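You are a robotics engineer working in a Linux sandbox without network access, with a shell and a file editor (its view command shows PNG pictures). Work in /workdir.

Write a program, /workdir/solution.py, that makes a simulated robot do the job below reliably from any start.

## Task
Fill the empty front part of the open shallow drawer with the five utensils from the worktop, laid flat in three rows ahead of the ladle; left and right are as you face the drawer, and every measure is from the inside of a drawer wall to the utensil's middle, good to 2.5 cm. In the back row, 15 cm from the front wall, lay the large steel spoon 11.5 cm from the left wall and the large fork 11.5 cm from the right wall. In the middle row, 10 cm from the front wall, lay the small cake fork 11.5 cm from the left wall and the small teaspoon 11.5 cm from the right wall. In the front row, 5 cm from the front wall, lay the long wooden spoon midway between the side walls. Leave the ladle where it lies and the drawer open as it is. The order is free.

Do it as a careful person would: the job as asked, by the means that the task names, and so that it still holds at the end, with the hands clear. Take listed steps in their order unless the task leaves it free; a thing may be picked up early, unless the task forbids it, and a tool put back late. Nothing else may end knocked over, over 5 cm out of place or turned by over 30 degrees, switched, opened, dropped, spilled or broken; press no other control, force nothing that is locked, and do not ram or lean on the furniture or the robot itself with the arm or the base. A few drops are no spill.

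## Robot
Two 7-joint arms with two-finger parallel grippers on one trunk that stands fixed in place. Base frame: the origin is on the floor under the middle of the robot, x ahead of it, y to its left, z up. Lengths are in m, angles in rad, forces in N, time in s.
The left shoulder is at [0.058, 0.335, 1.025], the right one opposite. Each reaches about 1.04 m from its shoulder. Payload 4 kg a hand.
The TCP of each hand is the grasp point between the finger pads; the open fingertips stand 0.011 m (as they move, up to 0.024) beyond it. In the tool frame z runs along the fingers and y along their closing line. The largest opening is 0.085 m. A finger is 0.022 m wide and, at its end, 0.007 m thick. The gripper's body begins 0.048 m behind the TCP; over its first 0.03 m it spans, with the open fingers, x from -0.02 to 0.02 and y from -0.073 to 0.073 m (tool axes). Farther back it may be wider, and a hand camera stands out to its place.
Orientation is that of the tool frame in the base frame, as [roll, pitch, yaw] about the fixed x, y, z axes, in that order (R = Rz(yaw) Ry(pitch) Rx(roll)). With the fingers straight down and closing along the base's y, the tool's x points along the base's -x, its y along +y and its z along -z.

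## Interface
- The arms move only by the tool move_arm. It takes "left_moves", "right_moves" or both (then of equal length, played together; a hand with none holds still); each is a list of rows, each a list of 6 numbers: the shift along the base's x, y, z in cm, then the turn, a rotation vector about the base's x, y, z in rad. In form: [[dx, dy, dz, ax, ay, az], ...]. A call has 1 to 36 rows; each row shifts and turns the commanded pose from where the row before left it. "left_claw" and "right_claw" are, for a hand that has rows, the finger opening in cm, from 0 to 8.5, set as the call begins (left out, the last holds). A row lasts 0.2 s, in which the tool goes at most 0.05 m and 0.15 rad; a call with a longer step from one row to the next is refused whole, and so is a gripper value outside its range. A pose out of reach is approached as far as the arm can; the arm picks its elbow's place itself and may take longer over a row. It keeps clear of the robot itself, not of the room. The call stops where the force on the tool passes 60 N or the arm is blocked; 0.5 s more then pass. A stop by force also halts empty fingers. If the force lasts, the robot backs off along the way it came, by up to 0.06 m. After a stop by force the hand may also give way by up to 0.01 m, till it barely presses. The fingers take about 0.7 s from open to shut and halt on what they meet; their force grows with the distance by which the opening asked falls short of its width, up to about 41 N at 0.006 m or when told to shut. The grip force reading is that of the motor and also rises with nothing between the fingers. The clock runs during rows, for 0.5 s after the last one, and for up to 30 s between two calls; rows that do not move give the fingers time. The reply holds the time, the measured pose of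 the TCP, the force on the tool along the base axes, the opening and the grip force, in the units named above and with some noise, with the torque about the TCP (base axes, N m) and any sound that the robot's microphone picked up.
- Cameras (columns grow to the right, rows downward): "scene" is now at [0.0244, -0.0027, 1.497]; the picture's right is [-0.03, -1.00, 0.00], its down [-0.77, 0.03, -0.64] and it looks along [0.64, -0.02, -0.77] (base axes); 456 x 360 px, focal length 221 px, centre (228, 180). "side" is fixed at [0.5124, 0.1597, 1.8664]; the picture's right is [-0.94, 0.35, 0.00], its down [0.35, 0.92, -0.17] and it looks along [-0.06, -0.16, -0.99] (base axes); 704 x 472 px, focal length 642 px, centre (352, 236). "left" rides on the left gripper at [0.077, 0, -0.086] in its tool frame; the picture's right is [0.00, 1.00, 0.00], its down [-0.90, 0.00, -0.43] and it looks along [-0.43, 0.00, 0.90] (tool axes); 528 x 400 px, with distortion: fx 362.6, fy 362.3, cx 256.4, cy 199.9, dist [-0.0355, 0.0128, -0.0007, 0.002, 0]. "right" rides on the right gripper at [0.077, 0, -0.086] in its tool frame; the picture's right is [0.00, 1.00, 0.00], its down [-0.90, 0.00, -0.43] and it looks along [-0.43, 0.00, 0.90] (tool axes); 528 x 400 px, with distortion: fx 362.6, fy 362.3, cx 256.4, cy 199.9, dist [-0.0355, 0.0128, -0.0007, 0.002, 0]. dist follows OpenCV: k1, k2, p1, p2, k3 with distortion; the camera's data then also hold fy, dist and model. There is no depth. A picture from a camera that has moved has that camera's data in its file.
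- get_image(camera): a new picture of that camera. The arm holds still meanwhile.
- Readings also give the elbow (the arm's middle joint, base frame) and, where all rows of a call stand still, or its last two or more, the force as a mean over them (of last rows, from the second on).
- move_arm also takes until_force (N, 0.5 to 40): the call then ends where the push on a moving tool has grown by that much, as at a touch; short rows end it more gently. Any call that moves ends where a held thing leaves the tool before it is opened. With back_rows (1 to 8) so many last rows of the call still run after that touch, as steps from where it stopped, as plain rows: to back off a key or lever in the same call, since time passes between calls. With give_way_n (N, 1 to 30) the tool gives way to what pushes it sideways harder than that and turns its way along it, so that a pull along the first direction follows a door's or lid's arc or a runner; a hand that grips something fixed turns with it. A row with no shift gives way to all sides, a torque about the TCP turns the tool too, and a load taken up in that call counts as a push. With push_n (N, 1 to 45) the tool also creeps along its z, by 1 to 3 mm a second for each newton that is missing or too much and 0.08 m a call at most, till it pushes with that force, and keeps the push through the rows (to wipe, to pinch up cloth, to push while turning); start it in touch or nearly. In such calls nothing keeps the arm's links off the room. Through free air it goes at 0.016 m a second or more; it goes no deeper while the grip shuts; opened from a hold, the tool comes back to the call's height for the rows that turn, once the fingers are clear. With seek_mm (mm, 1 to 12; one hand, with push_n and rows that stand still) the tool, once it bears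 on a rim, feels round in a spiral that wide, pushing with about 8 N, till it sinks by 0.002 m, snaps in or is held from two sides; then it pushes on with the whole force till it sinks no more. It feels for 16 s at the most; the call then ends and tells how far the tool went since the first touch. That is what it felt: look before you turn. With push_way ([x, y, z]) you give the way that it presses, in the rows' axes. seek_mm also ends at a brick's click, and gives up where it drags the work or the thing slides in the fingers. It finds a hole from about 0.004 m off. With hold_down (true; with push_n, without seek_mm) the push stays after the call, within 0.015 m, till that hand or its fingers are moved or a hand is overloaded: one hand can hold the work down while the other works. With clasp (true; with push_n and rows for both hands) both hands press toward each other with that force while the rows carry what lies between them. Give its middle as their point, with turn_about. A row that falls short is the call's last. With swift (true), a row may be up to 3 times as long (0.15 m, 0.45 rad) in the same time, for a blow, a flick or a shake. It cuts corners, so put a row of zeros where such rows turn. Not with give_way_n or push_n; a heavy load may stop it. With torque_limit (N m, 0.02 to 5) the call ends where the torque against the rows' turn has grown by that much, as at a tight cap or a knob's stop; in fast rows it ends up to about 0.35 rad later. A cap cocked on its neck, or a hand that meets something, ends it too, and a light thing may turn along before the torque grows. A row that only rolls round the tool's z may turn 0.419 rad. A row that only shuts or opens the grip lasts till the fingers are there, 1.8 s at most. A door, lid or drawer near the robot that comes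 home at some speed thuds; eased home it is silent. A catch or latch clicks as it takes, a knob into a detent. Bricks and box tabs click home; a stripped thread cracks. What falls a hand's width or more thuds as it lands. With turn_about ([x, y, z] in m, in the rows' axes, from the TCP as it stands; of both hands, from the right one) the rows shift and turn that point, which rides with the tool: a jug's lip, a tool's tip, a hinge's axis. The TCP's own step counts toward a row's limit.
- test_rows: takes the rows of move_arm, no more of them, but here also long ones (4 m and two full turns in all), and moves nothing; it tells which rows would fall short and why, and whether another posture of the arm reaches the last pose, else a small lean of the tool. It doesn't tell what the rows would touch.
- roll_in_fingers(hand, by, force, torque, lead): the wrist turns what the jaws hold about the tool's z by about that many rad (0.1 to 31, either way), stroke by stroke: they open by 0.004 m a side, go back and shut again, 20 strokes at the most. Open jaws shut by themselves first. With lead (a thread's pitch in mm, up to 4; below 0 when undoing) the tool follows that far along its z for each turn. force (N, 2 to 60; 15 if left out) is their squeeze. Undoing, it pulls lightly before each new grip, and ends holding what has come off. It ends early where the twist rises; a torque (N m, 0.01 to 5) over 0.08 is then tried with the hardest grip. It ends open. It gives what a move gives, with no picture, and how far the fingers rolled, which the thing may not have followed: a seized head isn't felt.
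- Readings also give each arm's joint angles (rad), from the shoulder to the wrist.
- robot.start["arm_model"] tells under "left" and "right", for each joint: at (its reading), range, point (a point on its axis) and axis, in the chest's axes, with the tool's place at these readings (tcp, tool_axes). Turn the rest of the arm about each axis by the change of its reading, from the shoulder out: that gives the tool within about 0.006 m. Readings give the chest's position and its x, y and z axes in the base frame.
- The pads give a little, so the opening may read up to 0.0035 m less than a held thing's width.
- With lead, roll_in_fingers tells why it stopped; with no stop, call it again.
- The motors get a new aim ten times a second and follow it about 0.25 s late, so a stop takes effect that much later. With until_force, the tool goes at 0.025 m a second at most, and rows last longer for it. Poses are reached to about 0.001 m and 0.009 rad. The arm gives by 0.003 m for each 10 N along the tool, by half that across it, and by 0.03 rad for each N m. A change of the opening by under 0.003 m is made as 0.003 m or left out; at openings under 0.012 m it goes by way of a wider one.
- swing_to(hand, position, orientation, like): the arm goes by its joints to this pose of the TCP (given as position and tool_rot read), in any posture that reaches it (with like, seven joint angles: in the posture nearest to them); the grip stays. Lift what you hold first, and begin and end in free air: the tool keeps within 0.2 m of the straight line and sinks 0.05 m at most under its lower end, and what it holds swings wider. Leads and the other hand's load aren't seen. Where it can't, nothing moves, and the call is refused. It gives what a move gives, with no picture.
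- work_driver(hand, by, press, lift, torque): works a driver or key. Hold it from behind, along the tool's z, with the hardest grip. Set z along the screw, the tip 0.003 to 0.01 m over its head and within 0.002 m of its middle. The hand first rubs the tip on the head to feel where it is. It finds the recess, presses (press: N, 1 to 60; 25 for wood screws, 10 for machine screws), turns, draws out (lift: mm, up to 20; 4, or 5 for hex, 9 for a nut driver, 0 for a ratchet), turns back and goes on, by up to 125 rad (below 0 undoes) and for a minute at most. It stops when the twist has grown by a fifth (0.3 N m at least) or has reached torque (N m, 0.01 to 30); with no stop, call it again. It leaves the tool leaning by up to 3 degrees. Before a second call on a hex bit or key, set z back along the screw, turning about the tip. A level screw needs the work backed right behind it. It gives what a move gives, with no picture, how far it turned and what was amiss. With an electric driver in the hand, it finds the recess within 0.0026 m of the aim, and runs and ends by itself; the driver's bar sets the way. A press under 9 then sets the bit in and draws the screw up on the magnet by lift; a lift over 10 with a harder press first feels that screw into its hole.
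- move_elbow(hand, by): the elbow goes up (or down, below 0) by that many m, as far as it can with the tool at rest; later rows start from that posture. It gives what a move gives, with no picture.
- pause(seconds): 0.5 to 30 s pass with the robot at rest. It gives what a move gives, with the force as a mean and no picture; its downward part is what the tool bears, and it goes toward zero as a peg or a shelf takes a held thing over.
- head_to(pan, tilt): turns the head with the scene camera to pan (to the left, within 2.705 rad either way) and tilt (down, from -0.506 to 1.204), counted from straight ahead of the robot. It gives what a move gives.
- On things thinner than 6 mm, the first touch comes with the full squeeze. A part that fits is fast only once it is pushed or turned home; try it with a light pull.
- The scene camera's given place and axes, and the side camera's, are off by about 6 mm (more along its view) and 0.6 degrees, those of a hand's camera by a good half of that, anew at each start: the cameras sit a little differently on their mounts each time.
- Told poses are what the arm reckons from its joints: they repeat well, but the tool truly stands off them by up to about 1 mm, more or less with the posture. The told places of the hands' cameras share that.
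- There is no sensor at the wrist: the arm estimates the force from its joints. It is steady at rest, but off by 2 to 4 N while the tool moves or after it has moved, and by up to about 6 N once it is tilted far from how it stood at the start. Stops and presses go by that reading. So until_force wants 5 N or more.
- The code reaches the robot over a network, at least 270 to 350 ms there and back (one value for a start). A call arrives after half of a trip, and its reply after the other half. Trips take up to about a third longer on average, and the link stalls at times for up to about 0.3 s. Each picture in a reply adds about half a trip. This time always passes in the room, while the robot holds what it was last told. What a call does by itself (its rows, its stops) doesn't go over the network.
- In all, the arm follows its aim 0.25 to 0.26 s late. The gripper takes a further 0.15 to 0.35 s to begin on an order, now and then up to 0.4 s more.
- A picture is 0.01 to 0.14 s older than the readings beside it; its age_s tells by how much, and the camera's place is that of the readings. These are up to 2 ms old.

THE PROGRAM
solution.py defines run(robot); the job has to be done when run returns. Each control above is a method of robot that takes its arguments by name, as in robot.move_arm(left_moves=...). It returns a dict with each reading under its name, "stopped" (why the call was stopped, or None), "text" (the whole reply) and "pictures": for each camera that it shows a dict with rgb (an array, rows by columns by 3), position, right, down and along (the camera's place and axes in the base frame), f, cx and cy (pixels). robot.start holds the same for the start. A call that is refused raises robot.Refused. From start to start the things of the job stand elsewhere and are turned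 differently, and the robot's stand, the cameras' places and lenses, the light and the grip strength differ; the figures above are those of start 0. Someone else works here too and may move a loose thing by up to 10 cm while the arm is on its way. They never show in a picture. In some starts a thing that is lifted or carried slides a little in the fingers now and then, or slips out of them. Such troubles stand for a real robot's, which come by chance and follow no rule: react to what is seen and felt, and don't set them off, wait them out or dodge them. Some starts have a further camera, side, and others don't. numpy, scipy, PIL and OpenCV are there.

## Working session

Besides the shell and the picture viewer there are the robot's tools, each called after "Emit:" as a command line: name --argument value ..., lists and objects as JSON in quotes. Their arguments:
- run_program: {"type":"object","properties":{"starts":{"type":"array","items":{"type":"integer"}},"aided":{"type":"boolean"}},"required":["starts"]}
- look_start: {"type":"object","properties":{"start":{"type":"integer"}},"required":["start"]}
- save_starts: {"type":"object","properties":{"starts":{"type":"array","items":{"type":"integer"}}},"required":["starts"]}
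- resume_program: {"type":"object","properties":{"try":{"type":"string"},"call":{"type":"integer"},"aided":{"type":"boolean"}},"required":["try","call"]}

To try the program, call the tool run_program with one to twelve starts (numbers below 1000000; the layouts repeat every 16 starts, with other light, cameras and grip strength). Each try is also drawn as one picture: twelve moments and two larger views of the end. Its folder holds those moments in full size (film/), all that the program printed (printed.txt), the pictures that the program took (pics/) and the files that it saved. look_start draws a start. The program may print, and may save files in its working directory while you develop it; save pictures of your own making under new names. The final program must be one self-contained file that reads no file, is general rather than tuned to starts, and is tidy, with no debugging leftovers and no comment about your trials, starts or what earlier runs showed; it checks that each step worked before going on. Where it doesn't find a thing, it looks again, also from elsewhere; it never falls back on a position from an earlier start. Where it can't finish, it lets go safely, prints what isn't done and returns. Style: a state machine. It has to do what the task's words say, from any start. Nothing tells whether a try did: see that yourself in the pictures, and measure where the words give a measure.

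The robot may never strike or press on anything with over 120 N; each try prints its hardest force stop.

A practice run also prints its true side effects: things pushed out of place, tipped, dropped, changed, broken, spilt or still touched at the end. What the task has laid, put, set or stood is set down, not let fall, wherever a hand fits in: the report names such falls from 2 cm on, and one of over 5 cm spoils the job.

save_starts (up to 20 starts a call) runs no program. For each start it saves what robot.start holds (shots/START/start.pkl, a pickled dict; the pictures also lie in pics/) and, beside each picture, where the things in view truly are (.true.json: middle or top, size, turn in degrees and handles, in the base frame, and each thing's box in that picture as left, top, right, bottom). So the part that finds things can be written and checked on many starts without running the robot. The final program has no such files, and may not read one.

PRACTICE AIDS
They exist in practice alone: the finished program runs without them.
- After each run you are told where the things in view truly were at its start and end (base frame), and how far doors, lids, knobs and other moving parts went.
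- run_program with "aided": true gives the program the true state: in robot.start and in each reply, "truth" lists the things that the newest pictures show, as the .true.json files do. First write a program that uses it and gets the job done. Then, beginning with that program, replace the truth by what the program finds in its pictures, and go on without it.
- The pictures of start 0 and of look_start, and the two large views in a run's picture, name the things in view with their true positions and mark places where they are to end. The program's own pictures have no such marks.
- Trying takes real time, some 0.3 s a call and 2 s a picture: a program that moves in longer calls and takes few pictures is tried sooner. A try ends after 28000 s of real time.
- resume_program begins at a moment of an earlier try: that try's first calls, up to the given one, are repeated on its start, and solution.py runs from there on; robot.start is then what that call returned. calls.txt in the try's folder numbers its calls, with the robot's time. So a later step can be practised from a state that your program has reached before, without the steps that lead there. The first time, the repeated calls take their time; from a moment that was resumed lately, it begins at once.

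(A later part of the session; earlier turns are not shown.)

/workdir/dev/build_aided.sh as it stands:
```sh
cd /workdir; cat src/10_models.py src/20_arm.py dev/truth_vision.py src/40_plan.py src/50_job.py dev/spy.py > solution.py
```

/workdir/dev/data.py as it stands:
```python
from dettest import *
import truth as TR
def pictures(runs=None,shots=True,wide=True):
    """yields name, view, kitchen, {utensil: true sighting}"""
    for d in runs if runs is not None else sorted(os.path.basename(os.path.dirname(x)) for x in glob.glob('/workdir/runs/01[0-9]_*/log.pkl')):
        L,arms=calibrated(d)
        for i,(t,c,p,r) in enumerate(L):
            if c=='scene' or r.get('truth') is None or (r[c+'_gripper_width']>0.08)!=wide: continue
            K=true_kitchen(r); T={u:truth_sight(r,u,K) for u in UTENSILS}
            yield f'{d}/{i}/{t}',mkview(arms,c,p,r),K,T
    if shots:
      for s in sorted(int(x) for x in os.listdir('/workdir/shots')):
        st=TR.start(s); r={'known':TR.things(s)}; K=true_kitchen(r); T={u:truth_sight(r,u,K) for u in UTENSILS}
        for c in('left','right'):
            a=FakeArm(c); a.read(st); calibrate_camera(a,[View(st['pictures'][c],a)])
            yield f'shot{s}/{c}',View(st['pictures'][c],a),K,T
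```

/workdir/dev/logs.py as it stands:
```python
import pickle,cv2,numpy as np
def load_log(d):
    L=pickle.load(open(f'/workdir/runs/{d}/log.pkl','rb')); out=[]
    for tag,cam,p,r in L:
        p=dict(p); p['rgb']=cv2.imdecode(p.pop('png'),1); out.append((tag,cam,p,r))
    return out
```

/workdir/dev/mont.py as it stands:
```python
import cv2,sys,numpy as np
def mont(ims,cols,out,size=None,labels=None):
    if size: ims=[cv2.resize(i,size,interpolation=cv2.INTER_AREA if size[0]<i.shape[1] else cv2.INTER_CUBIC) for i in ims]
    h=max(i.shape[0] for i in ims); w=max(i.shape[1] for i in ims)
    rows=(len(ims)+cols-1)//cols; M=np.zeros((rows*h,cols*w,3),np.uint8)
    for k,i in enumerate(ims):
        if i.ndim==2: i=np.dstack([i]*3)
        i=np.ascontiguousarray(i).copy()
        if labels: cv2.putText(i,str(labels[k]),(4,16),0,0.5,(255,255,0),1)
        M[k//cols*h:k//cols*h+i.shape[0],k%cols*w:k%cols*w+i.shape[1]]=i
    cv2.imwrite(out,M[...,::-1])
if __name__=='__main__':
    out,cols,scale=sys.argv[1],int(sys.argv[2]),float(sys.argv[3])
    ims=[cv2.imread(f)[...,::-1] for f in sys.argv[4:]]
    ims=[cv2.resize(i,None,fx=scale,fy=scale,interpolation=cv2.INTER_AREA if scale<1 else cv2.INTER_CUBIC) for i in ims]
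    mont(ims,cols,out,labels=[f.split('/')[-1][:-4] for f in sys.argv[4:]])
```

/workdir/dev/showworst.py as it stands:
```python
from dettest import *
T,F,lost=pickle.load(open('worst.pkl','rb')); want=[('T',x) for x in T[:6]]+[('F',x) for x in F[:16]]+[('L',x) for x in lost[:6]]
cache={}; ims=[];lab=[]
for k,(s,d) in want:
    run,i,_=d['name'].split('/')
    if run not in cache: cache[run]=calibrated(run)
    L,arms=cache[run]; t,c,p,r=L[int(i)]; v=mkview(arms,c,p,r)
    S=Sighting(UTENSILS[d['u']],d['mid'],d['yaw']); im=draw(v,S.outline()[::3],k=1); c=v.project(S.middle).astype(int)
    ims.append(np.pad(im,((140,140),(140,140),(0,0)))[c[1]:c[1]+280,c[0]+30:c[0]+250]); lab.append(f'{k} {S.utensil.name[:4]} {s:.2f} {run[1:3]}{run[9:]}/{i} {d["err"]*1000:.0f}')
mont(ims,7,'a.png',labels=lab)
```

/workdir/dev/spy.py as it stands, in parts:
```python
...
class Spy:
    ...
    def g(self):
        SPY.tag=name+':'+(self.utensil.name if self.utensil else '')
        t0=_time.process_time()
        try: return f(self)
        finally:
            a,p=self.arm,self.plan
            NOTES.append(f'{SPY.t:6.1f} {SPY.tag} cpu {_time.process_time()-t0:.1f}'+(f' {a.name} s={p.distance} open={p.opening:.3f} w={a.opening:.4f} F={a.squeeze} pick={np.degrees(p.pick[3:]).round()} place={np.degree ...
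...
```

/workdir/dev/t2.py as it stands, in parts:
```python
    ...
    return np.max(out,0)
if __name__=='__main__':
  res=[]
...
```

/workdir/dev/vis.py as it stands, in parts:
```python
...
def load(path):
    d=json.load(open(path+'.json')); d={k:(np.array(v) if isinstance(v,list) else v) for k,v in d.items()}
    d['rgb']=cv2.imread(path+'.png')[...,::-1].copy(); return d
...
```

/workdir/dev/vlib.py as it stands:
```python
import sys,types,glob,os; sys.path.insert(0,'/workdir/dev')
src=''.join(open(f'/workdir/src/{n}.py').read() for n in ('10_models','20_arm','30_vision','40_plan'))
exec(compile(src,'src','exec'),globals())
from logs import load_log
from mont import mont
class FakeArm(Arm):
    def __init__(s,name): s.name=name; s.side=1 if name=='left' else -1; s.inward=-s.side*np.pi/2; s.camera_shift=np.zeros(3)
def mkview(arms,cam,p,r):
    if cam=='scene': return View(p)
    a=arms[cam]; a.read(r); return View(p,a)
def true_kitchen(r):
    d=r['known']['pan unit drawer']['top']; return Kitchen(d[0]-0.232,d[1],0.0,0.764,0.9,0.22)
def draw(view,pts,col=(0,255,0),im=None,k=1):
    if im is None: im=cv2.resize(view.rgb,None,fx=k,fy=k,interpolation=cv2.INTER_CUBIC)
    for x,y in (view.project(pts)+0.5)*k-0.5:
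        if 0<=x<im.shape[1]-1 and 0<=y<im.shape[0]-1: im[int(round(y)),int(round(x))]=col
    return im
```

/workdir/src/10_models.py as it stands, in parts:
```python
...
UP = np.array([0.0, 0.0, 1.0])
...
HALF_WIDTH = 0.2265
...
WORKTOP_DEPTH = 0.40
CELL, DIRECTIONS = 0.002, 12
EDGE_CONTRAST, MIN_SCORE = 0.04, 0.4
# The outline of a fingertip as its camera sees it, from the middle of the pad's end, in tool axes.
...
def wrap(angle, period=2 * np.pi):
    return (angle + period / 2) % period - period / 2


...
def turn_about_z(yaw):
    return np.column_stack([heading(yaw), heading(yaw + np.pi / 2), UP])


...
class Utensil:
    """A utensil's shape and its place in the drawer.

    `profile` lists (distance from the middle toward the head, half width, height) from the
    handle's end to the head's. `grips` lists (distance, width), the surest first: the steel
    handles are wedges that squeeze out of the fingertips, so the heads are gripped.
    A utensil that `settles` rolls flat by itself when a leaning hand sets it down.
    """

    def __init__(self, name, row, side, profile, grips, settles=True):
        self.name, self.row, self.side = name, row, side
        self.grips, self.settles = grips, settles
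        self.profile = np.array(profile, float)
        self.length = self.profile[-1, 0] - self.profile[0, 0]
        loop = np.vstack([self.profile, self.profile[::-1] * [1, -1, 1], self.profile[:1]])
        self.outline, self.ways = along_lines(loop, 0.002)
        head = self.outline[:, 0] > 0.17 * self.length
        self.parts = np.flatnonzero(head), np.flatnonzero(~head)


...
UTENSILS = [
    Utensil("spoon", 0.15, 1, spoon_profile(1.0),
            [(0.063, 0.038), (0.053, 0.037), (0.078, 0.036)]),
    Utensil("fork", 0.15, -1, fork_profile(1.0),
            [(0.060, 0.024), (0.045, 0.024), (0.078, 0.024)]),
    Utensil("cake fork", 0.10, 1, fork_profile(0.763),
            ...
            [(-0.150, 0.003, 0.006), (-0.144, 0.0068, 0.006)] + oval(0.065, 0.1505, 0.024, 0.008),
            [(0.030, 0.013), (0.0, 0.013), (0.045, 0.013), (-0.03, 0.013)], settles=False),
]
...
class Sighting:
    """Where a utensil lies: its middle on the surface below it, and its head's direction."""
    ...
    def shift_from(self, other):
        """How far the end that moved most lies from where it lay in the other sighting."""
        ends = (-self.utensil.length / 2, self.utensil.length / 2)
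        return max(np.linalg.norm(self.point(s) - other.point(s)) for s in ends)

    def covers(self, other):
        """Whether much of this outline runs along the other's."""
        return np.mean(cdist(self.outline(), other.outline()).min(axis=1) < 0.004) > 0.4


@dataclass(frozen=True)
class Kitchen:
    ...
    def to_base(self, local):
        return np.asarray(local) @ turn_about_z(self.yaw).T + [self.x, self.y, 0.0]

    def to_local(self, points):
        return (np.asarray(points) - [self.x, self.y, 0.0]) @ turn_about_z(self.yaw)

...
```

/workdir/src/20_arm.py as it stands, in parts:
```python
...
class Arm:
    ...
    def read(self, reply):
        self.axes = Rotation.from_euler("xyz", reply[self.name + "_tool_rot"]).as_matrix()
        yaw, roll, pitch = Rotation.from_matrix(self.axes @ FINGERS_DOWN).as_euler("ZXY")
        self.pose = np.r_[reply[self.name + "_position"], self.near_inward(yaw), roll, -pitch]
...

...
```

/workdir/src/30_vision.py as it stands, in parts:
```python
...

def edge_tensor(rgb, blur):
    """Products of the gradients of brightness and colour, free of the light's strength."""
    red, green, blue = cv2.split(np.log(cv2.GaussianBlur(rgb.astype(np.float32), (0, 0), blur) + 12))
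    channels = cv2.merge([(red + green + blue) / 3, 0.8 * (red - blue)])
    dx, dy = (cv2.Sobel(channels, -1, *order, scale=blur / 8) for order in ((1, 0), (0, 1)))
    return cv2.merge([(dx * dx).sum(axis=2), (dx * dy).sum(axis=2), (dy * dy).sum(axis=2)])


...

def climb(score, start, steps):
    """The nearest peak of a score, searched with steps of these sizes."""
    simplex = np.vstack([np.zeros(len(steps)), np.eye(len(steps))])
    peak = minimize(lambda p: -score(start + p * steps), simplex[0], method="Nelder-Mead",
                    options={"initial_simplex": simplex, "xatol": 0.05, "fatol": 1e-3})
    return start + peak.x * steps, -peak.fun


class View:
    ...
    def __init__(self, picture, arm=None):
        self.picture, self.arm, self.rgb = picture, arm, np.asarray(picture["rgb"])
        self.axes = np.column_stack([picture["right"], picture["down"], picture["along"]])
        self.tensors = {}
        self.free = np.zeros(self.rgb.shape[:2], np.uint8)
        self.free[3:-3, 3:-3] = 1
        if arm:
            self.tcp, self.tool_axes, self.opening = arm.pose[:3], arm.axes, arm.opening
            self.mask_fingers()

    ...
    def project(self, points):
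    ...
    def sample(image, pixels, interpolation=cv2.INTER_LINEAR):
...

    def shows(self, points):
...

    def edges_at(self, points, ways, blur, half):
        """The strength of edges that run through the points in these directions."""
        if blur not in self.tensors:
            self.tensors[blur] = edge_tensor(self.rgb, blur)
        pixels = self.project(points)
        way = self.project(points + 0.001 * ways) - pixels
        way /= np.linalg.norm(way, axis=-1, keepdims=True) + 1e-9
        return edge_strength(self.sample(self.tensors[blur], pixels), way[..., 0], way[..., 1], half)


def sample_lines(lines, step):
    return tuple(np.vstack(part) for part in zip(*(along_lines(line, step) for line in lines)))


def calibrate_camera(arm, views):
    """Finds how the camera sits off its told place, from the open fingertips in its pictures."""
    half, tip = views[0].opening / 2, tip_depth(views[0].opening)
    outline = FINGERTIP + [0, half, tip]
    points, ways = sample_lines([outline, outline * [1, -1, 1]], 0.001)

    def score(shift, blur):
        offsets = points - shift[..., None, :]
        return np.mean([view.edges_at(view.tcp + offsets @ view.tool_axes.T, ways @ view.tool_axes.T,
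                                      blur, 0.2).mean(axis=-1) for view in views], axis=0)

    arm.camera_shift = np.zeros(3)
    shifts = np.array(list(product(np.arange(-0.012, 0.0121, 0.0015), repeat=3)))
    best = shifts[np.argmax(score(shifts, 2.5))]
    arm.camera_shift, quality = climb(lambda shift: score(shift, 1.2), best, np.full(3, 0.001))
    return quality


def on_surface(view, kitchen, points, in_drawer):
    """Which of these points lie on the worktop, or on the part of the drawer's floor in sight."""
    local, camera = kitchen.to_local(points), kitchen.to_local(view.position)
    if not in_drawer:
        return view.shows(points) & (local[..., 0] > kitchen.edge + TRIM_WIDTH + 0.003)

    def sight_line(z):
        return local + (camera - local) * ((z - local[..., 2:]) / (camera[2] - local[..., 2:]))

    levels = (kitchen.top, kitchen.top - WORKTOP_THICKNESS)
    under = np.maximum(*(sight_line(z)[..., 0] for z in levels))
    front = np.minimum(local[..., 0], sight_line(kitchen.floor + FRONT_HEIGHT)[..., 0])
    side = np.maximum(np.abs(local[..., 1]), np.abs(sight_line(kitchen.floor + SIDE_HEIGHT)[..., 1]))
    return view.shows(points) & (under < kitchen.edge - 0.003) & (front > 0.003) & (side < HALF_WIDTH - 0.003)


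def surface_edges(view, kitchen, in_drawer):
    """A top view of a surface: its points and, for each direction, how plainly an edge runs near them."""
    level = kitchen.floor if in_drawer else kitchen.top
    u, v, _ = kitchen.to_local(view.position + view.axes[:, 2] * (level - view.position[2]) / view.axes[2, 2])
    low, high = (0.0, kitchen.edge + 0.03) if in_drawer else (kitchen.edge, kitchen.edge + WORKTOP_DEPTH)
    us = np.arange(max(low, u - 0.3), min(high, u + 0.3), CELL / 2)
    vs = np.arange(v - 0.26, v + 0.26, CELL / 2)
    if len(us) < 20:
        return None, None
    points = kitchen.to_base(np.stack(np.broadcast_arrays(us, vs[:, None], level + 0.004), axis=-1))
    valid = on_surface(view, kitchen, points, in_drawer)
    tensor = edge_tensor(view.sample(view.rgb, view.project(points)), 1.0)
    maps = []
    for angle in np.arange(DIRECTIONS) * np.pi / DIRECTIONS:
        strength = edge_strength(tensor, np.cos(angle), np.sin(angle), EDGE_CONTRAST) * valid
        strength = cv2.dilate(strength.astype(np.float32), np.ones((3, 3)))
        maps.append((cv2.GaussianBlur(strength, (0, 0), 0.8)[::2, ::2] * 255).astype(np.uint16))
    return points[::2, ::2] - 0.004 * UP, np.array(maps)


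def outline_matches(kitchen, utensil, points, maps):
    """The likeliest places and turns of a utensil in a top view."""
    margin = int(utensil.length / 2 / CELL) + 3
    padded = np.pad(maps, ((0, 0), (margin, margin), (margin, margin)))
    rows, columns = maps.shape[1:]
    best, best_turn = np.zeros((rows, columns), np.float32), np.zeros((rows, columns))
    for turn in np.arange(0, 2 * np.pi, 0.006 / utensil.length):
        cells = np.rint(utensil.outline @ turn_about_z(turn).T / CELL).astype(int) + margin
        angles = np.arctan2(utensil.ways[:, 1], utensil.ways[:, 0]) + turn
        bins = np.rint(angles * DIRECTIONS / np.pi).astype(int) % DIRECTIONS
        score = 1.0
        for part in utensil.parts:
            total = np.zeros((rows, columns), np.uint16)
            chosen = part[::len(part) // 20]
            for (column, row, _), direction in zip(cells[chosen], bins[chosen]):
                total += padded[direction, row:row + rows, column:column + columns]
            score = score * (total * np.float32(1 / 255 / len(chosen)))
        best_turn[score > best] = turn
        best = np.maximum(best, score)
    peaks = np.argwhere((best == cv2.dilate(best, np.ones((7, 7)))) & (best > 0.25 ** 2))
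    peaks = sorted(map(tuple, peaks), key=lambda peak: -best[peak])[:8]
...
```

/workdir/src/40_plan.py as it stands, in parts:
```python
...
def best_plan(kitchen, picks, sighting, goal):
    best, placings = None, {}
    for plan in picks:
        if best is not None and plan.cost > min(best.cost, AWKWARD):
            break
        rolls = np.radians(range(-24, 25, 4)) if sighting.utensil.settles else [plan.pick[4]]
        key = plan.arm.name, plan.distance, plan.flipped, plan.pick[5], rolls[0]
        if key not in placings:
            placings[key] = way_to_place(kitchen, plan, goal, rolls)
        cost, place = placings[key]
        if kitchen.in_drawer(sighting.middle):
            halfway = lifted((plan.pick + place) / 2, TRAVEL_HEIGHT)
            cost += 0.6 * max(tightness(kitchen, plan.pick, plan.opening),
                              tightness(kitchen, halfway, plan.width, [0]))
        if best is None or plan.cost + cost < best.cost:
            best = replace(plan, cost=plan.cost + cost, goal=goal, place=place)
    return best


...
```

View /workdir/dev/a.png

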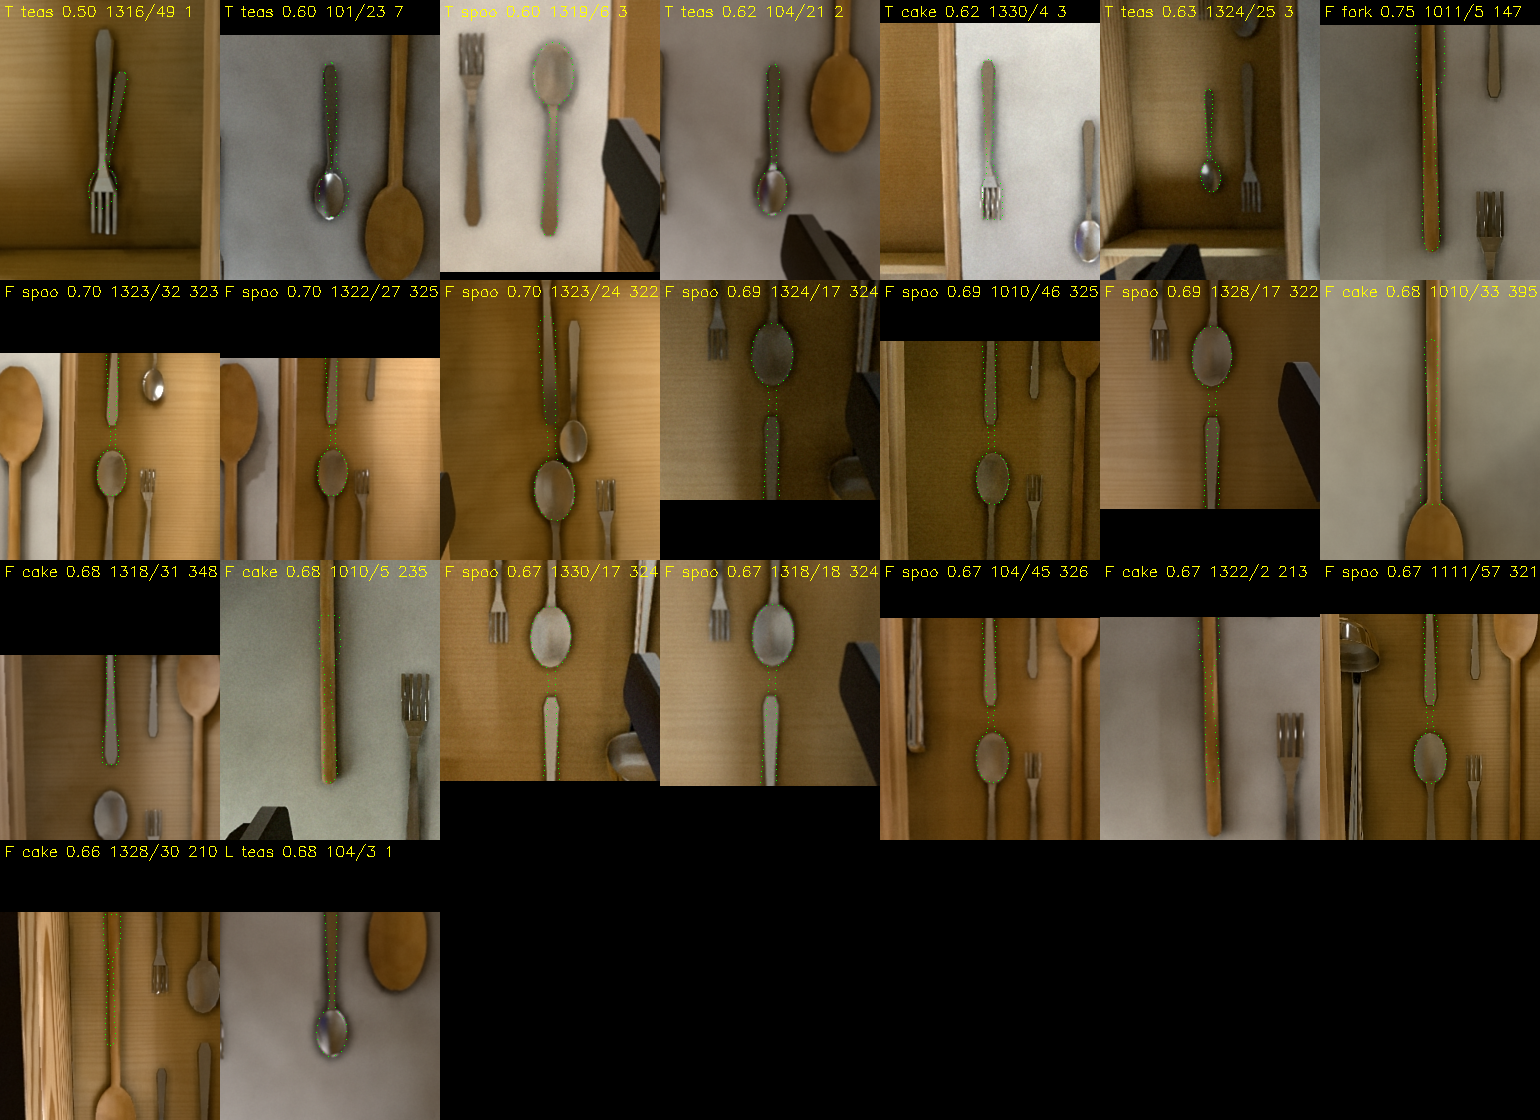

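```bash
cd /workdir && python3 - <<'EOF'
import re
p='src/10_models.py'; s=open(p).read()
s=s.replace('''        head = self.outline[:, 0] > 0.17 * self.length
        self.parts = np.flatnonzero(head), np.flatnonzero(~head)
''','''        # The outline in ten parts: its two ends, and four stretches on either side.
        stretch = np.digitize(self.outline[:, 0] / self.length, (-0.48, -0.15, 0.13, 0.3, 0.48))
        labels = np.where(stretch % 5, stretch * np.sign(self.outline[:, 1]), stretch + 10)
        self.parts = labels == np.unique(labels)[:, None]
        self.head = stretch >= 3
''')
s=s.replace('''    def __init__(self, name, row, side, profile, grips, settles=True):
        self.name, self.row, self.side = name, row, side
        self.grips, self.settles = grips, settles
''','''    def __init__(self, name, row, side, profile, grips, steel=True):
        self.name, self.row, self.side = name, row, side
        self.grips, self.steel = grips, steel
''').replace("settles=False","steel=False").replace("    A utensil that `settles` rolls flat by itself when a leaning hand sets it down.\n","    The steel ones roll flat by themselves when a leaning hand sets them down.\n")
s=s.replace('''
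    def covers(self, other):
        """Whether much of this outline runs along the other's."""
        return np.mean(cdist(self.outline(), other.outline()).min(axis=1) < 0.004) > 0.4
''','''
    def ways(self):
        return self.utensil.ways @ turn_about_z(self.yaw).T

    def holds(self, points, margin):
        """Which points lie within the outline, widened by the margin."""
        along, across, _ = ((points - self.middle) @ turn_about_z(self.yaw)).T
        half_width = np.interp(along, *self.utensil.profile.T[:2])
        return (np.abs(along) < self.utensil.length / 2 + margin) & (np.abs(across) < half_width + margin)
''')
s=s.replace("EDGE_CONTRAST, MIN_SCORE = 0.04, 0.4","FAINT_EDGE, PLAIN_EDGE = 0.003, 0.03\nMIN_SCORE = 0.5")
open(p,'w').write(s)
p='src/40_plan.py'; s=open(p).read(); s=s.replace("utensil.settles","utensil.steel"); open(p,'w').write(s)

p='src/30_vision.py'; s=open(p).read()
a=s.index('def edge_tensor'); b=s.index('def climb')
s=s[:a]+'''def brightness_and_warmth(rgb, blur):
    """Two logarithmic channels, whose differences are free of the light's strength and colour."""
    red, green, blue = cv2.split(np.log(cv2.GaussianBlur(rgb.astype(np.float32), (0, 0), blur) + 12))
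    return cv2.merge([(red + green + blue) / 3, 0.8 * (red - blue)])


def edge_map(rgb, blur, half):
    """Per pixel, the strength of the edge there, and that times cosine and sine of twice its angle.

    Only crests of the contrast count, which leaves out soft shadows; a crest of `half` gives 0.5.
    """
    channels = brightness_and_warmth(rgb, blur)
    dx, dy = (cv2.Sobel(channels, -1, *order, scale=blur / 8) for order in ((1, 0), (0, 1)))
    xx, xy, yy = ((a * b).sum(axis=2) for a, b in ((dx, dx), (dx, dy), (dy, dy)))
    contrast, normal = np.sqrt(xx + yy), np.arctan2(2 * xy, xx - yy) / 2
    rows, columns = np.indices(contrast.shape, np.float32)
    beside = [cv2.remap(contrast, columns + step * np.cos(normal), rows + step * np.sin(normal),
                        cv2.INTER_LINEAR, borderMode=cv2.BORDER_REPLICATE) for step in (-2 * blur, 2 * blur)]
    crest = np.maximum(contrast - (beside[0] + beside[1]) / 2, 0)
    strength = crest / (crest + half)
    return cv2.merge([strength, -strength * np.cos(2 * normal), -strength * np.sin(2 * normal)])


def edge_strength(edges, angle):
    """From 0 to 1, how plainly an edge runs at this angle."""
    agreement = edges[..., 1] * np.cos(2 * angle) + edges[..., 2] * np.sin(2 * angle)
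    return np.maximum(1.5 * agreement - 0.5 * edges[..., 0], 0)


'''+s[b:]
s=s.replace("self.tensors = {}","self.edge_maps = {}")
a=s.index('        if blur not in self.tensors'); b=s.index('def sample_lines')
s=s[:a]+'''        if (blur, half) not in self.edge_maps:
            self.edge_maps[blur, half] = edge_map(self.rgb, blur, half)
        pixels, ahead = self.project(np.stack(np.broadcast_arrays(points, points + 0.001 * ways)))
        angles = np.arctan2(ahead[..., 1] - pixels[..., 1], ahead[..., 0] - pixels[..., 0])
        return edge_strength(self.sample(self.edge_maps[blur, half], pixels), angles)

    def warmth_at(self, points):
        return np.median(brightness_and_warmth(self.sample(self.rgb, self.project(points))[None], 1.0)[..., 1])


'''+s[b:]
s=s.replace("blur, 0.2).mean","blur, 0.1).mean")
s=s.replace('''    return view.shows(points) & (under < kitchen.edge - 0.003) & (front > 0.003) & (side < HALF_WIDTH - 0.003)
''','''    back = np.maximum(under, local[..., 0])
    return view.shows(points) & (back < kitchen.edge - 0.003) & (front > 0.003) & (side < HALF_WIDTH - 0.003)
''')
a=s.index('def surface_edges')
s=s[:a]+'''def surface_edges(view, kitchen, in_drawer):
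    """A top view of a surface: its points and, for each direction, how plainly an edge runs near them."""
    level = kitchen.floor if in_drawer else kitchen.top
    low, high = (0.0, kitchen.edge) if in_drawer else (kitchen.edge, kitchen.edge + WORKTOP_DEPTH)
    us = np.arange(low, high, CELL / 2)
    vs = kitchen.to_local(view.position)[1] + np.arange(-0.4, 0.4, CELL / 2)
    points = kitchen.to_base(np.stack(np.broadcast_arrays(us, vs[:, None], level + 0.004), axis=-1))
    valid = on_surface(view, kitchen, points, in_drawer)
    column, row, width, height = cv2.boundingRect(valid.astype(np.uint8))
    if min(width, height) < 20:
        return None, None
    points, valid = (array[row:row + height, column:column + width] for array in (points, valid))
    edges = edge_map(view.sample(view.rgb, view.project(points)), 1.2, 2 * FAINT_EDGE)
    maps = []
    for angle in np.arange(DIRECTIONS) * np.pi / DIRECTIONS:
        strength = cv2.dilate((edge_strength(edges, angle) * valid).astype(np.float32), np.ones((2, 2)))
        maps.append((cv2.GaussianBlur(strength, (0, 0), 0.8)[::2, ::2] * 255).astype(np.uint16))
    return points[::2, ::2] - 0.004 * UP, np.array(maps)


def outline_matches(kitchen, utensil, points, maps):
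    """The likeliest places and turns of a utensil in a top view."""
    margin = int(utensil.length / 2 / CELL) + 3
    padded = np.pad(maps, ((0, 0), (margin, margin), (margin, margin)))
    rows, columns = maps.shape[1:]
    best, best_turn = np.zeros((rows, columns), np.float32), np.zeros((rows, columns))
    left = utensil.outline[:, 1] > 0
    groups = [np.flatnonzero((utensil.head == head) & (left == side))
              for head, side in product((False, True), repeat=2)]
    for turn in np.arange(0, 2 * np.pi, 0.006 / utensil.length):
        cells = np.rint(utensil.outline @ turn_about_z(turn).T / CELL).astype(int) + margin
        angles = np.arctan2(utensil.ways[:, 1], utensil.ways[:, 0]) + turn
        bins = np.rint(angles * DIRECTIONS / np.pi).astype(int) % DIRECTIONS
        score = 1.0
        for group in groups:
            total = np.zeros((rows, columns), np.uint16)
            chosen = group[np.linspace(0, len(group) - 1, 14).astype(int)]
            for (column, row, _), direction in zip(cells[chosen], bins[chosen]):
                total += padded[direction, row:row + rows, column:column + columns]
            score = score * (total * np.float32(1 / 255 / len(chosen)))
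        best_turn[score > best] = turn
        best = np.maximum(best, score)
    peaks = np.argwhere((best == cv2.dilate(best, np.ones((7, 7)))) & (best > 0.2 ** 4))
    peaks = sorted(map(tuple, peaks), key=lambda peak: -best[peak])[:PEAKS]
    return [Sighting(utensil, points[peak], wrap(best_turn[peak] + kitchen.yaw)) for peak in peaks]
PEAKS=4

def fit_outline(view, guess, visible, blurs):
    """Shifts and turns a utensil's outline until its visible points lie on the picture's edges."""
    def placed(change):
        middle = guess.middle + turn_about_z(guess.yaw)[:, :2] @ change[:2]
        return replace(guess, middle=middle, yaw=guess.yaw + change[2])

    def score(change, blur):
        sighting = placed(change)
        edges = view.edges_at(sighting.outline(), sighting.ways(), blur, 3 * FAINT_EDGE)
        return (edges * weights).sum()

    # Edges across the utensil are few, and they alone tell where it lies lengthwise.
    weights = visible * (1 + 3 * np.abs(guess.utensil.ways[:, 1]))
    weights /= weights.sum() + 1e-9
    change = np.zeros(3)
    for blur in blurs:
        steps = blur * np.array([0.002, 0.001, 0.002 / guess.utensil.length])
        change, _ = climb(lambda p: score(p, blur), change, steps)
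    return placed(change)


def likeness(view, sighting, visible, in_drawer, blur=1.0):
    """From 0 to 1, how well every part of an outline is borne out by edges, and its inside by colour."""
    outline, ways = sighting.outline(), sighting.ways()
    outward = np.cross(UP, ways)
    edges = view.edges_at(outline + np.multiply.outer([-0.001, 0, 0.001], outward), ways, blur, FAINT_EDGE)
    means = [edges.max(axis=0)[part & visible].mean() for part in sighting.utensil.parts
             if visible[part].mean() > 0.4]
    if len(means) < 3:
        return 0.0
    inside, outside = (view.warmth_at((outline + step * outward)[visible]) for step in (-0.003, 0.008))
    looks_wooden = inside - outside > (0.04 if in_drawer else 0.45)
    DEBUG.append((sighting,np.array(means),inside-outside,visible.mean()))
    return np.exp(np.log(np.add(means, 0.01)).mean()) * (0.75 if looks_wooden == sighting.utensil.steel else 1.0)
DEBUG=[]

def find_utensils(view, kitchen):
    """The utensils that lie in nearly full sight on the worktop or in the drawer."""
    fits = []
    for in_drawer in (False, True):
        points, maps = surface_edges(view, kitchen, in_drawer)
        for utensil in UTENSILS if maps is not None else ():
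            for guess in outline_matches(kitchen, utensil, points, maps):
                fit = fit_outline(view, guess, on_surface(view, kitchen, guess.outline(), in_drawer), (1.0,))
                visible = on_surface(view, kitchen, fit.outline(), in_drawer)
                fits.append((replace(fit, score=likeness(view, fit, visible, in_drawer)), visible))
    claimed = {}
    for fit, visible in sorted(fits, key=lambda pair: -pair[0].score):
        # The same edges cannot belong to two utensils, so the better fit keeps them.
        own = visible & ~np.any([other.holds(fit.outline(), 0.003) for other, _ in claimed.values()], axis=0)
        if fit.score > MIN_SCORE and own.mean() > 0.4 and own.sum() > 0.55 * visible.sum():
            claimed.setdefault(fit.utensil, (fit, visible))
    return [fit for fit, visible in claimed.values() if visible.mean() > 0.85]


'''
open(p,'w').write(s)
EOF
cd dev && cat > evalfind.py <<'EOF'
from data import *
import vlib
from multiprocessing import Pool
cv2.setNumThreads(1)
def work(d):
  out=[]
  for n,(name,v,K,T) in enumerate(pictures([d],shots=False)):
    if v.axes[2,2]>-0.8: continue
    if ('search' in name or 'start21' in name or 'start16' in name) and n%3: continue
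    vlib.DEBUG.clear(); t0=time.process_time(); F=find_utensils(v,K); dt=time.process_time()-t0
    dbg=[(UTENSILS.index(s.utensil),s.middle,s.yaw,m,w,sh,s.shift_from(T[s.utensil]) if T[s.utensil] else 9) for s,m,w,sh in vlib.DEBUG]
    rec=[]
    for k,u in enumerate(UTENSILS):
        f=[x for x in F if x.utensil is u]; ts=T[u]
        vis=on_surface(v,K,ts.outline(),K.in_drawer(ts.middle)).mean() if ts else 0
        if f:
            e=f[0].shift_from(ts) if ts else 9
            rec.append(('T' if e<0.012 else 'F',f[0].score,dict(name=name,u=k,mid=f[0].middle,yaw=f[0].yaw,err=e,vis=vis,d=(f[0].middle-ts.middle)@turn_about_z(ts.yaw) if ts else None,dyaw=wrap(f[0].yaw-ts.yaw) if ts else 0,dr=K.in_drawer(f[0].middle))))
        if vis>0.9 and not(f and e<0.012):
            dr=K.in_drawer(ts.middle); m=on_surface(v,K,ts.outline(),dr); g=fit_outline(v,ts,m,(1.0,))
            rec.append(('L',likeness(v,g,m,dr),dict(name=name,u=k,mid=g.middle,yaw=g.yaw,err=g.shift_from(ts),cand=any(x[0]==k and x[-1]<0.012 for x in dbg))))
    out.append((name,dt,rec,dbg))
  return out
def report(out):
    R=[r for o in out for r in o[2]]
    T=sorted([(s,d) for k,s,d in R if k=='T'],key=lambda x:x[0]); F=sorted([(s,d) for k,s,d in R if k=='F'],key=lambda x:-x[0]); L=[(s,d) for k,s,d in R if k=='L']
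    print(len(out),'pictures',np.mean([o[1] for o in out]).round(2),'s; true',len(T),np.percentile([s for s,_ in T],[0,1,3,10,50]).round(2),'false',len(F),np.round([s for s,_ in F[:25]],2))
    print('lost',[(d['name'][:22],d['u'],round(s,2),d['cand']) for s,d in L][:20])
    for u in range(5):
      for dr in (0,1):
        E=np.array([[*(d['d'][:2]*1000),np.degrees(d['dyaw'])] for s,d in T if d['u']==u and d['dr']==dr])
        if len(E): print(u,dr,len(E),'mean',E.mean(0).round(1),'sd',E.std(0).round(1),'max',np.abs(E).max(0).round(1))
    pickle.dump((T,F,L),open('worst.pkl','wb'))
if __name__=='__main__':
    runs=sys.argv[1:] or sorted(os.path.basename(os.path.dirname(x)) for x in glob.glob('/workdir/runs/01[0-9]_*/log.pkl'))
    with Pool(2) as p: out=sum(p.map(work,runs,1),[])
    pickle.dump(out,open('find.pkl','wb')); report(out)
EOF
export OMP_NUM_THREADS=1; time python3 evalfind.py && python3 showworst.py
```

```text
362 pictures 1.11 s; true 601 [0.53 0.63 0.67 0.72 0.84] false 28 [0.65 0.63 0.61 0.61 0.57 0.56 0.56 0.56 0.56 0.55 0.55 0.55 0.54 0.54
 0.54 0.54 0.53 0.53 0.53 0.52 0.52 0.51 0.51 0.51 0.51]
lost [('010_start1/4/survey:', 4, np.float64(0.89), True), ('010_start4/21/approach', 3, np.float64(0.59), True), ('010_start4/27/approach', 3, np.float64(0.66), True), ('013_start16/49/check:f', 3, np.float64(0.45), True), ('013_start28/10/approac', 1, np.float64(0.78), True), ('013_start29/10/approac', 1, np.float64(0.77), True)]
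0 0 30 mean [ 0.4 -0.3  0.1] sd [0.9 1.3 0.6] max [2.5 2.8 1.7]
0 1 82 mean [ 0.8 -0.2 -0.1] sd [1.8 1.5 0.4] max [4.7 3.2 1.3]
1 0 43 mean [ 0.3 -0.3 -0.1] sd [1.  1.3 0.3] max [3.7 2.7 0.7]
1 1 107 mean [ 0.5  0.2 -0. ] sd [2.  1.  0.4] max [4.4 2.6 0.8]
2 0 58 mean [-0.6  0.1  0.1] sd [1.5 1.2 0.6] max [4.9 4.2 2.6]
2 1 48 mean [1.  0.2 0.3] sd [2.6 1.4 0.4] max [11.8  3.2  1. ]
3 0 68 mean [-0.6 -0.1  0.5] sd [1.5 0.8 0.5] max [4.1 2.  2.6]
3 1 70 mean [0.5 0.1 0.1] sd [1.8 1.1 0.6] max [3.9 2.8 1.4]
4 0 56 mean [ 0.6  0.4 -0. ] sd [1.6 1.  0.3] max [4.2 3.1 0.6]
4 1 39 mean [ 1.2  0.2 -0.2] sd [1.8 1.8 0.7] max [5.  4.5 1.9]
real	3m33.146s
user	6m54.137s
sys	0m2.254s
```

View /workdir/dev/a.png

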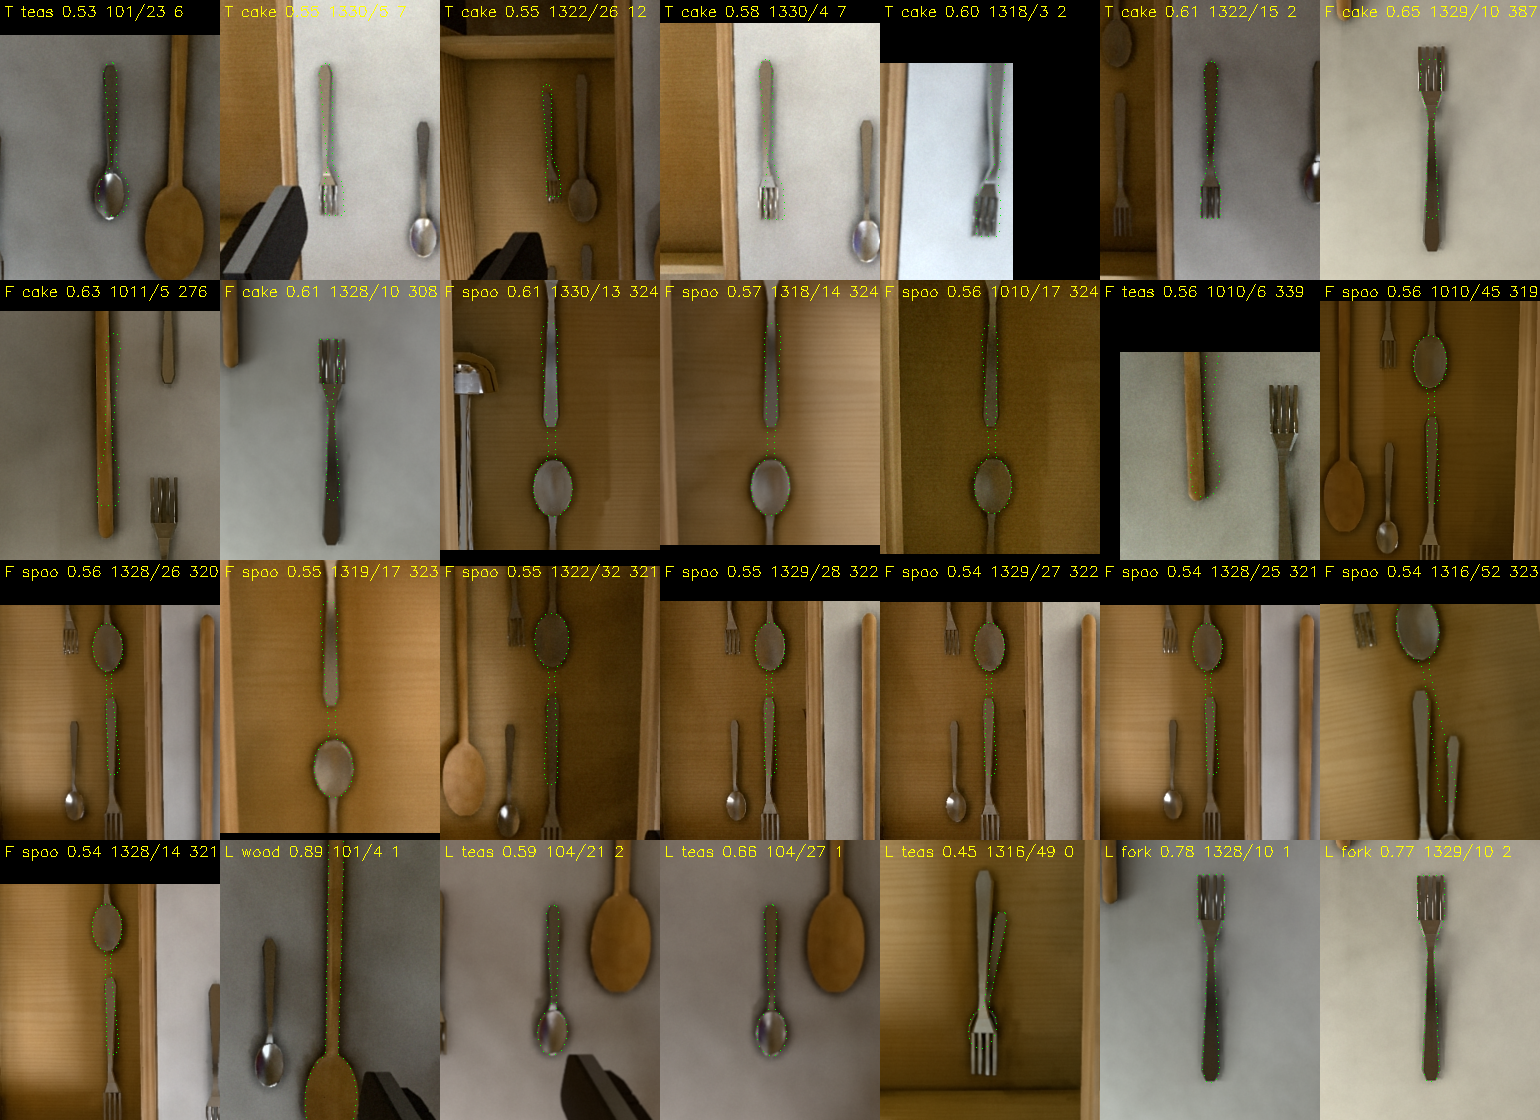

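```bash
cd /workdir && python3 - <<'EOF'
p='src/30_vision.py'; s=open(p).read()
a=s.index('def fit_outline'); b=s.index('def likeness')
s=s[:a]+'''def fit_outline(view, guess, visible, blur=1.0, reach=1):
    """Shifts and turns a utensil's outline until its visible points lie on the picture's edges."""
    utensil, frame = guess.utensil, turn_about_z(guess.yaw)
    points, ways = guess.outline()[visible], guess.ways()[visible]
    toward_head = utensil.outline[visible, :1] / utensil.length
    # Edges across the utensil are few, and they alone tell where it lies lengthwise.
    weights = 1 + 3 * np.abs(utensil.ways[visible, 1])

    def score(changes):
        forward, head, tail = changes.T[..., None, None]
        moved = points + forward * frame[:, 0] + ((head + tail) / 2 + (head - tail) * toward_head) * frame[:, 1]
        return view.edges_at(moved, ways, blur, FITHALF) @ weights

    forward, head, tail = grid_peak(score, np.zeros(3), [0.0015, 0.001, 0.001], np.array([4, 5, 4]) * reach)
    return replace(guess, middle=guess.middle + frame[:, :2] @ [forward, (head + tail) / 2],
                   yaw=guess.yaw + (head - tail) / utensil.length)
import os
FITHALF=float(os.environ.get('FH',0.01))

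'''+s[b:]
s=s.replace("fit = fit_outline(view, guess, on_surface(view, kitchen, guess.outline(), in_drawer), (1.0,))","fit = fit_outline(view, guess, on_surface(view, kitchen, guess.outline(), in_drawer))")
s=s.replace("def climb","""def grid_peak(score, start, steps, counts):
    \"\"\"The peak of a score within so many steps of the start, to a ninth of a step.\"\"\"
    for _ in range(3):
        grid = start + np.array(list(product(*(range(-n, n + 1) for n in counts)))) * steps
        start = grid[np.argmax(np.concatenate([score(part) for part in np.array_split(grid, len(grid) // 1000 + 1)]))]
        steps, counts = np.divide(steps, 3), np.minimum(counts, 2)
    return start


def climb""")
s=s.replace('''        pixels, ahead = self.project(np.stack(np.broadcast_arrays(points, points + 0.001 * ways)))
        angles = np.arctan2(ahead[..., 1] - pixels[..., 1], ahead[..., 0] - pixels[..., 0])
        return edge_strength(self.sample(self.edge_maps[blur, half], pixels), angles)
''','''        typical = points.reshape(-1, *points.shape[-2:]).mean(axis=0)
        across, down = (self.project(typical + 0.001 * ways) - self.project(typical)).T
        edges = self.sample(self.edge_maps[blur, half], self.project(points))
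        return edge_strength(edges, np.arctan2(down, across))
''')
open(p,'w').write(s)
EOF
cd dev; sed -i 's/g=fit_outline(v,ts,m,(1.0,))/g=fit_outline(v,ts,m)/; s/round(s,2),d/round(float(s),2),d/' evalfind.py; export OMP_NUM_THREADS=1; time FH=0.03 python3 evalfind.py | head -3 ;  FH=0.008 python3 evalfind.py
```

```text
362 pictures 1.37 s; true 605 [0.55 0.63 0.67 0.72 0.83] false 25 [0.67 0.62 0.61 0.6  0.6  0.58 0.58 0.57 0.56 0.56 0.56 0.56 0.56 0.53
 0.53 0.53 0.52 0.52 0.51 0.51 0.51 0.5  0.5  0.5  0.5 ]
lost [('013_start16/49/check:f', 3, 0.45, True)]
362 pictures 1.32 s; true 606 [0.56 0.63 0.66 0.72 0.84] false 24 [0.63 0.62 0.61 0.6  0.58 0.57 0.57 0.57 0.56 0.56 0.55 0.55 0.53 0.53
 0.53 0.53 0.53 0.52 0.52 0.51 0.51 0.5  0.5  0.5 ]
lost [('013_start16/49/check:f', 3, 0.45, True), ('013_start28/10/approac', 1, 0.6, True)]
0 0 30 mean [ 0.4 -0.2  0.2] sd [0.8 1.2 0.5] max [1.8 2.8 1.7]
0 1 82 mean [ 0.8 -0.2 -0.1] sd [1.8 1.5 0.4] max [4.6 3.3 1.4]
1 0 44 mean [ 0.3 -0.3 -0. ] sd [1.  1.3 0.3] max [3.6 2.7 0.8]
1 1 107 mean [ 0.5  0.1 -0. ] sd [2.  1.  0.4] max [4.5 2.6 0.9]
2 0 59 mean [-0.8 -0.   0.1] sd [1.8 1.  0.4] max [7.9 3.  1.5]
2 1 48 mean [1.2 0.2 0.3] sd [2.1 1.5 0.5] max [8.1 3.2 1.3]
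3 0 70 mean [-0.6 -0.1  0.4] sd [1.4 0.8 0.4] max [3.7 2.1 1.3]
3 1 70 mean [0.5 0.1 0.1] sd [1.8 1.1 0.6] max [3.9 2.8 1.3]
4 0 57 mean [0.5 0.4 0. ] sd [1.6 1.  0.3] max [4.3 3.1 0.6]
4 1 39 mean [ 1.2 -0.  -0. ] sd [1.8 1.7 0.6] max [5.  3.8 1.9]
real	4m18.148s
user	8m25.021s
sys	0m3.276s
```

```bash
cd /workdir && python3 - <<'EOF'
p='src/30_vision.py'; s=open(p).read()
s=s.replace("blur, FITHALF)","blur, PLAIN_EDGE)").replace("import os\nFITHALF=float(os.environ.get('FH',0.01))\n","\n")
open(p,'w').write(s)
EOF
cd dev; cat > t3.py <<'EOF'
from vlib import *
import pickle
out=pickle.load(open('find.pkl','rb')); T=[];F=[]
for name,dt,rec,dbg in out:
    for k,s,d in rec:
        if k in 'TF':
            m=[x for x in dbg if x[0]==d['u'] and np.allclose(x[1],d['mid'])][0]
            (T if k=='T' else F).append((m[3],s/np.exp(np.log(m[3]+0.01).mean()),d,m[4]))
for nm,f in dict(geo=lambda m:np.exp(np.log(m+0.01).mean()),harm=lambda m:1/(1/(m+0.01)).mean(),p2=lambda m:((m+0.01)**-2).mean()**-0.5,mn=lambda m:m.min(),m2=lambda m:np.sort(m)[:2].mean(),m3=lambda m:np.sort(m)[:3].mean(),s2=lambda m:np.sort(m)[1]).items():
    t=np.sort([f(m)*k for m,k,_,_ in T]); ff=np.sort([f(m)*k for m,k,_,_ in F])[::-1]
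    print(nm,t[[0,1,2,4,8,16,300]].round(2),ff[[0,1,2,4,8,16]].round(2))
print('true gated',[(d['name'][:16],d['u'],round(w,2)) for m,k,d,w in T if k<0.9])
for u in range(5):
    M=np.array([m for m,k,d,w in T if d['u']==u and len(m)==10]); print(u,M.mean(0).round(2),np.percentile(M,3,axis=0).round(2))
for m,k,d,w in F[:0]: print(d['u'],m.round(1))
EOF
python3 t3.py
```

```text
geo [0.56 0.57 0.59 0.61 0.65 0.66 0.83] [0.63 0.62 0.61 0.58 0.56 0.53]
harm [0.47 0.47 0.52 0.53 0.58 0.6  0.81] [0.56 0.56 0.55 0.51 0.49 0.42]
p2 [0.33 0.33 0.33 0.37 0.45 0.51 0.79] [0.51 0.51 0.49 0.44 0.43 0.32]
mn [0.1  0.11 0.11 0.14 0.16 0.21 0.54] [0.29 0.28 0.24 0.23 0.21 0.12]
m2 [0.23 0.27 0.29 0.3  0.32 0.38 0.61] [0.32 0.3  0.28 0.27 0.25 0.21]
m3 [0.35 0.36 0.37 0.4  0.42 0.45 0.67] [0.38 0.35 0.34 0.33 0.32 0.3 ]
s2 [0.34 0.34 0.35 0.36 0.41 0.45 0.72] [0.42 0.4  0.37 0.33 0.29 0.24]
true gated [('013_start22/4/fi', 2, np.float32(0.49)), ('013_start22/15/a', 2, np.float32(0.56)), ('013_start30/5/su', 4, np.float32(0.43)), ('013_start30/22/a', 4, np.float32(0.44))]
0 [0.86 0.86 0.92 0.93 0.94 0.94 0.84 0.84 0.82 0.87] [0.47 0.6  0.6  0.8  0.86 0.7  0.55 0.48 0.56 0.64]
1 [0.9  0.82 0.92 0.92 0.96 0.95 0.86 0.92 0.76 0.47] [0.62 0.41 0.67 0.76 0.9  0.78 0.67 0.62 0.55 0.2 ]
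2 [0.84 0.78 0.88 0.9  0.92 0.92 0.8  0.84 0.64 0.51] [0.52 0.53 0.65 0.62 0.7  0.79 0.55 0.57 0.35 0.23]
3 [0.83 0.73 0.86 0.92 0.92 0.88 0.66 0.83 0.62 0.77] [0.5  0.48 0.66 0.8  0.74 0.71 0.36 0.5  0.42 0.3 ]
4 [0.93 0.9  0.94 0.93 0.88 0.91 0.9  0.91 0.62 0.84] [0.89 0.8  0.91 0.87 0.58 0.78 0.84 0.65 0.2  0.65]
```

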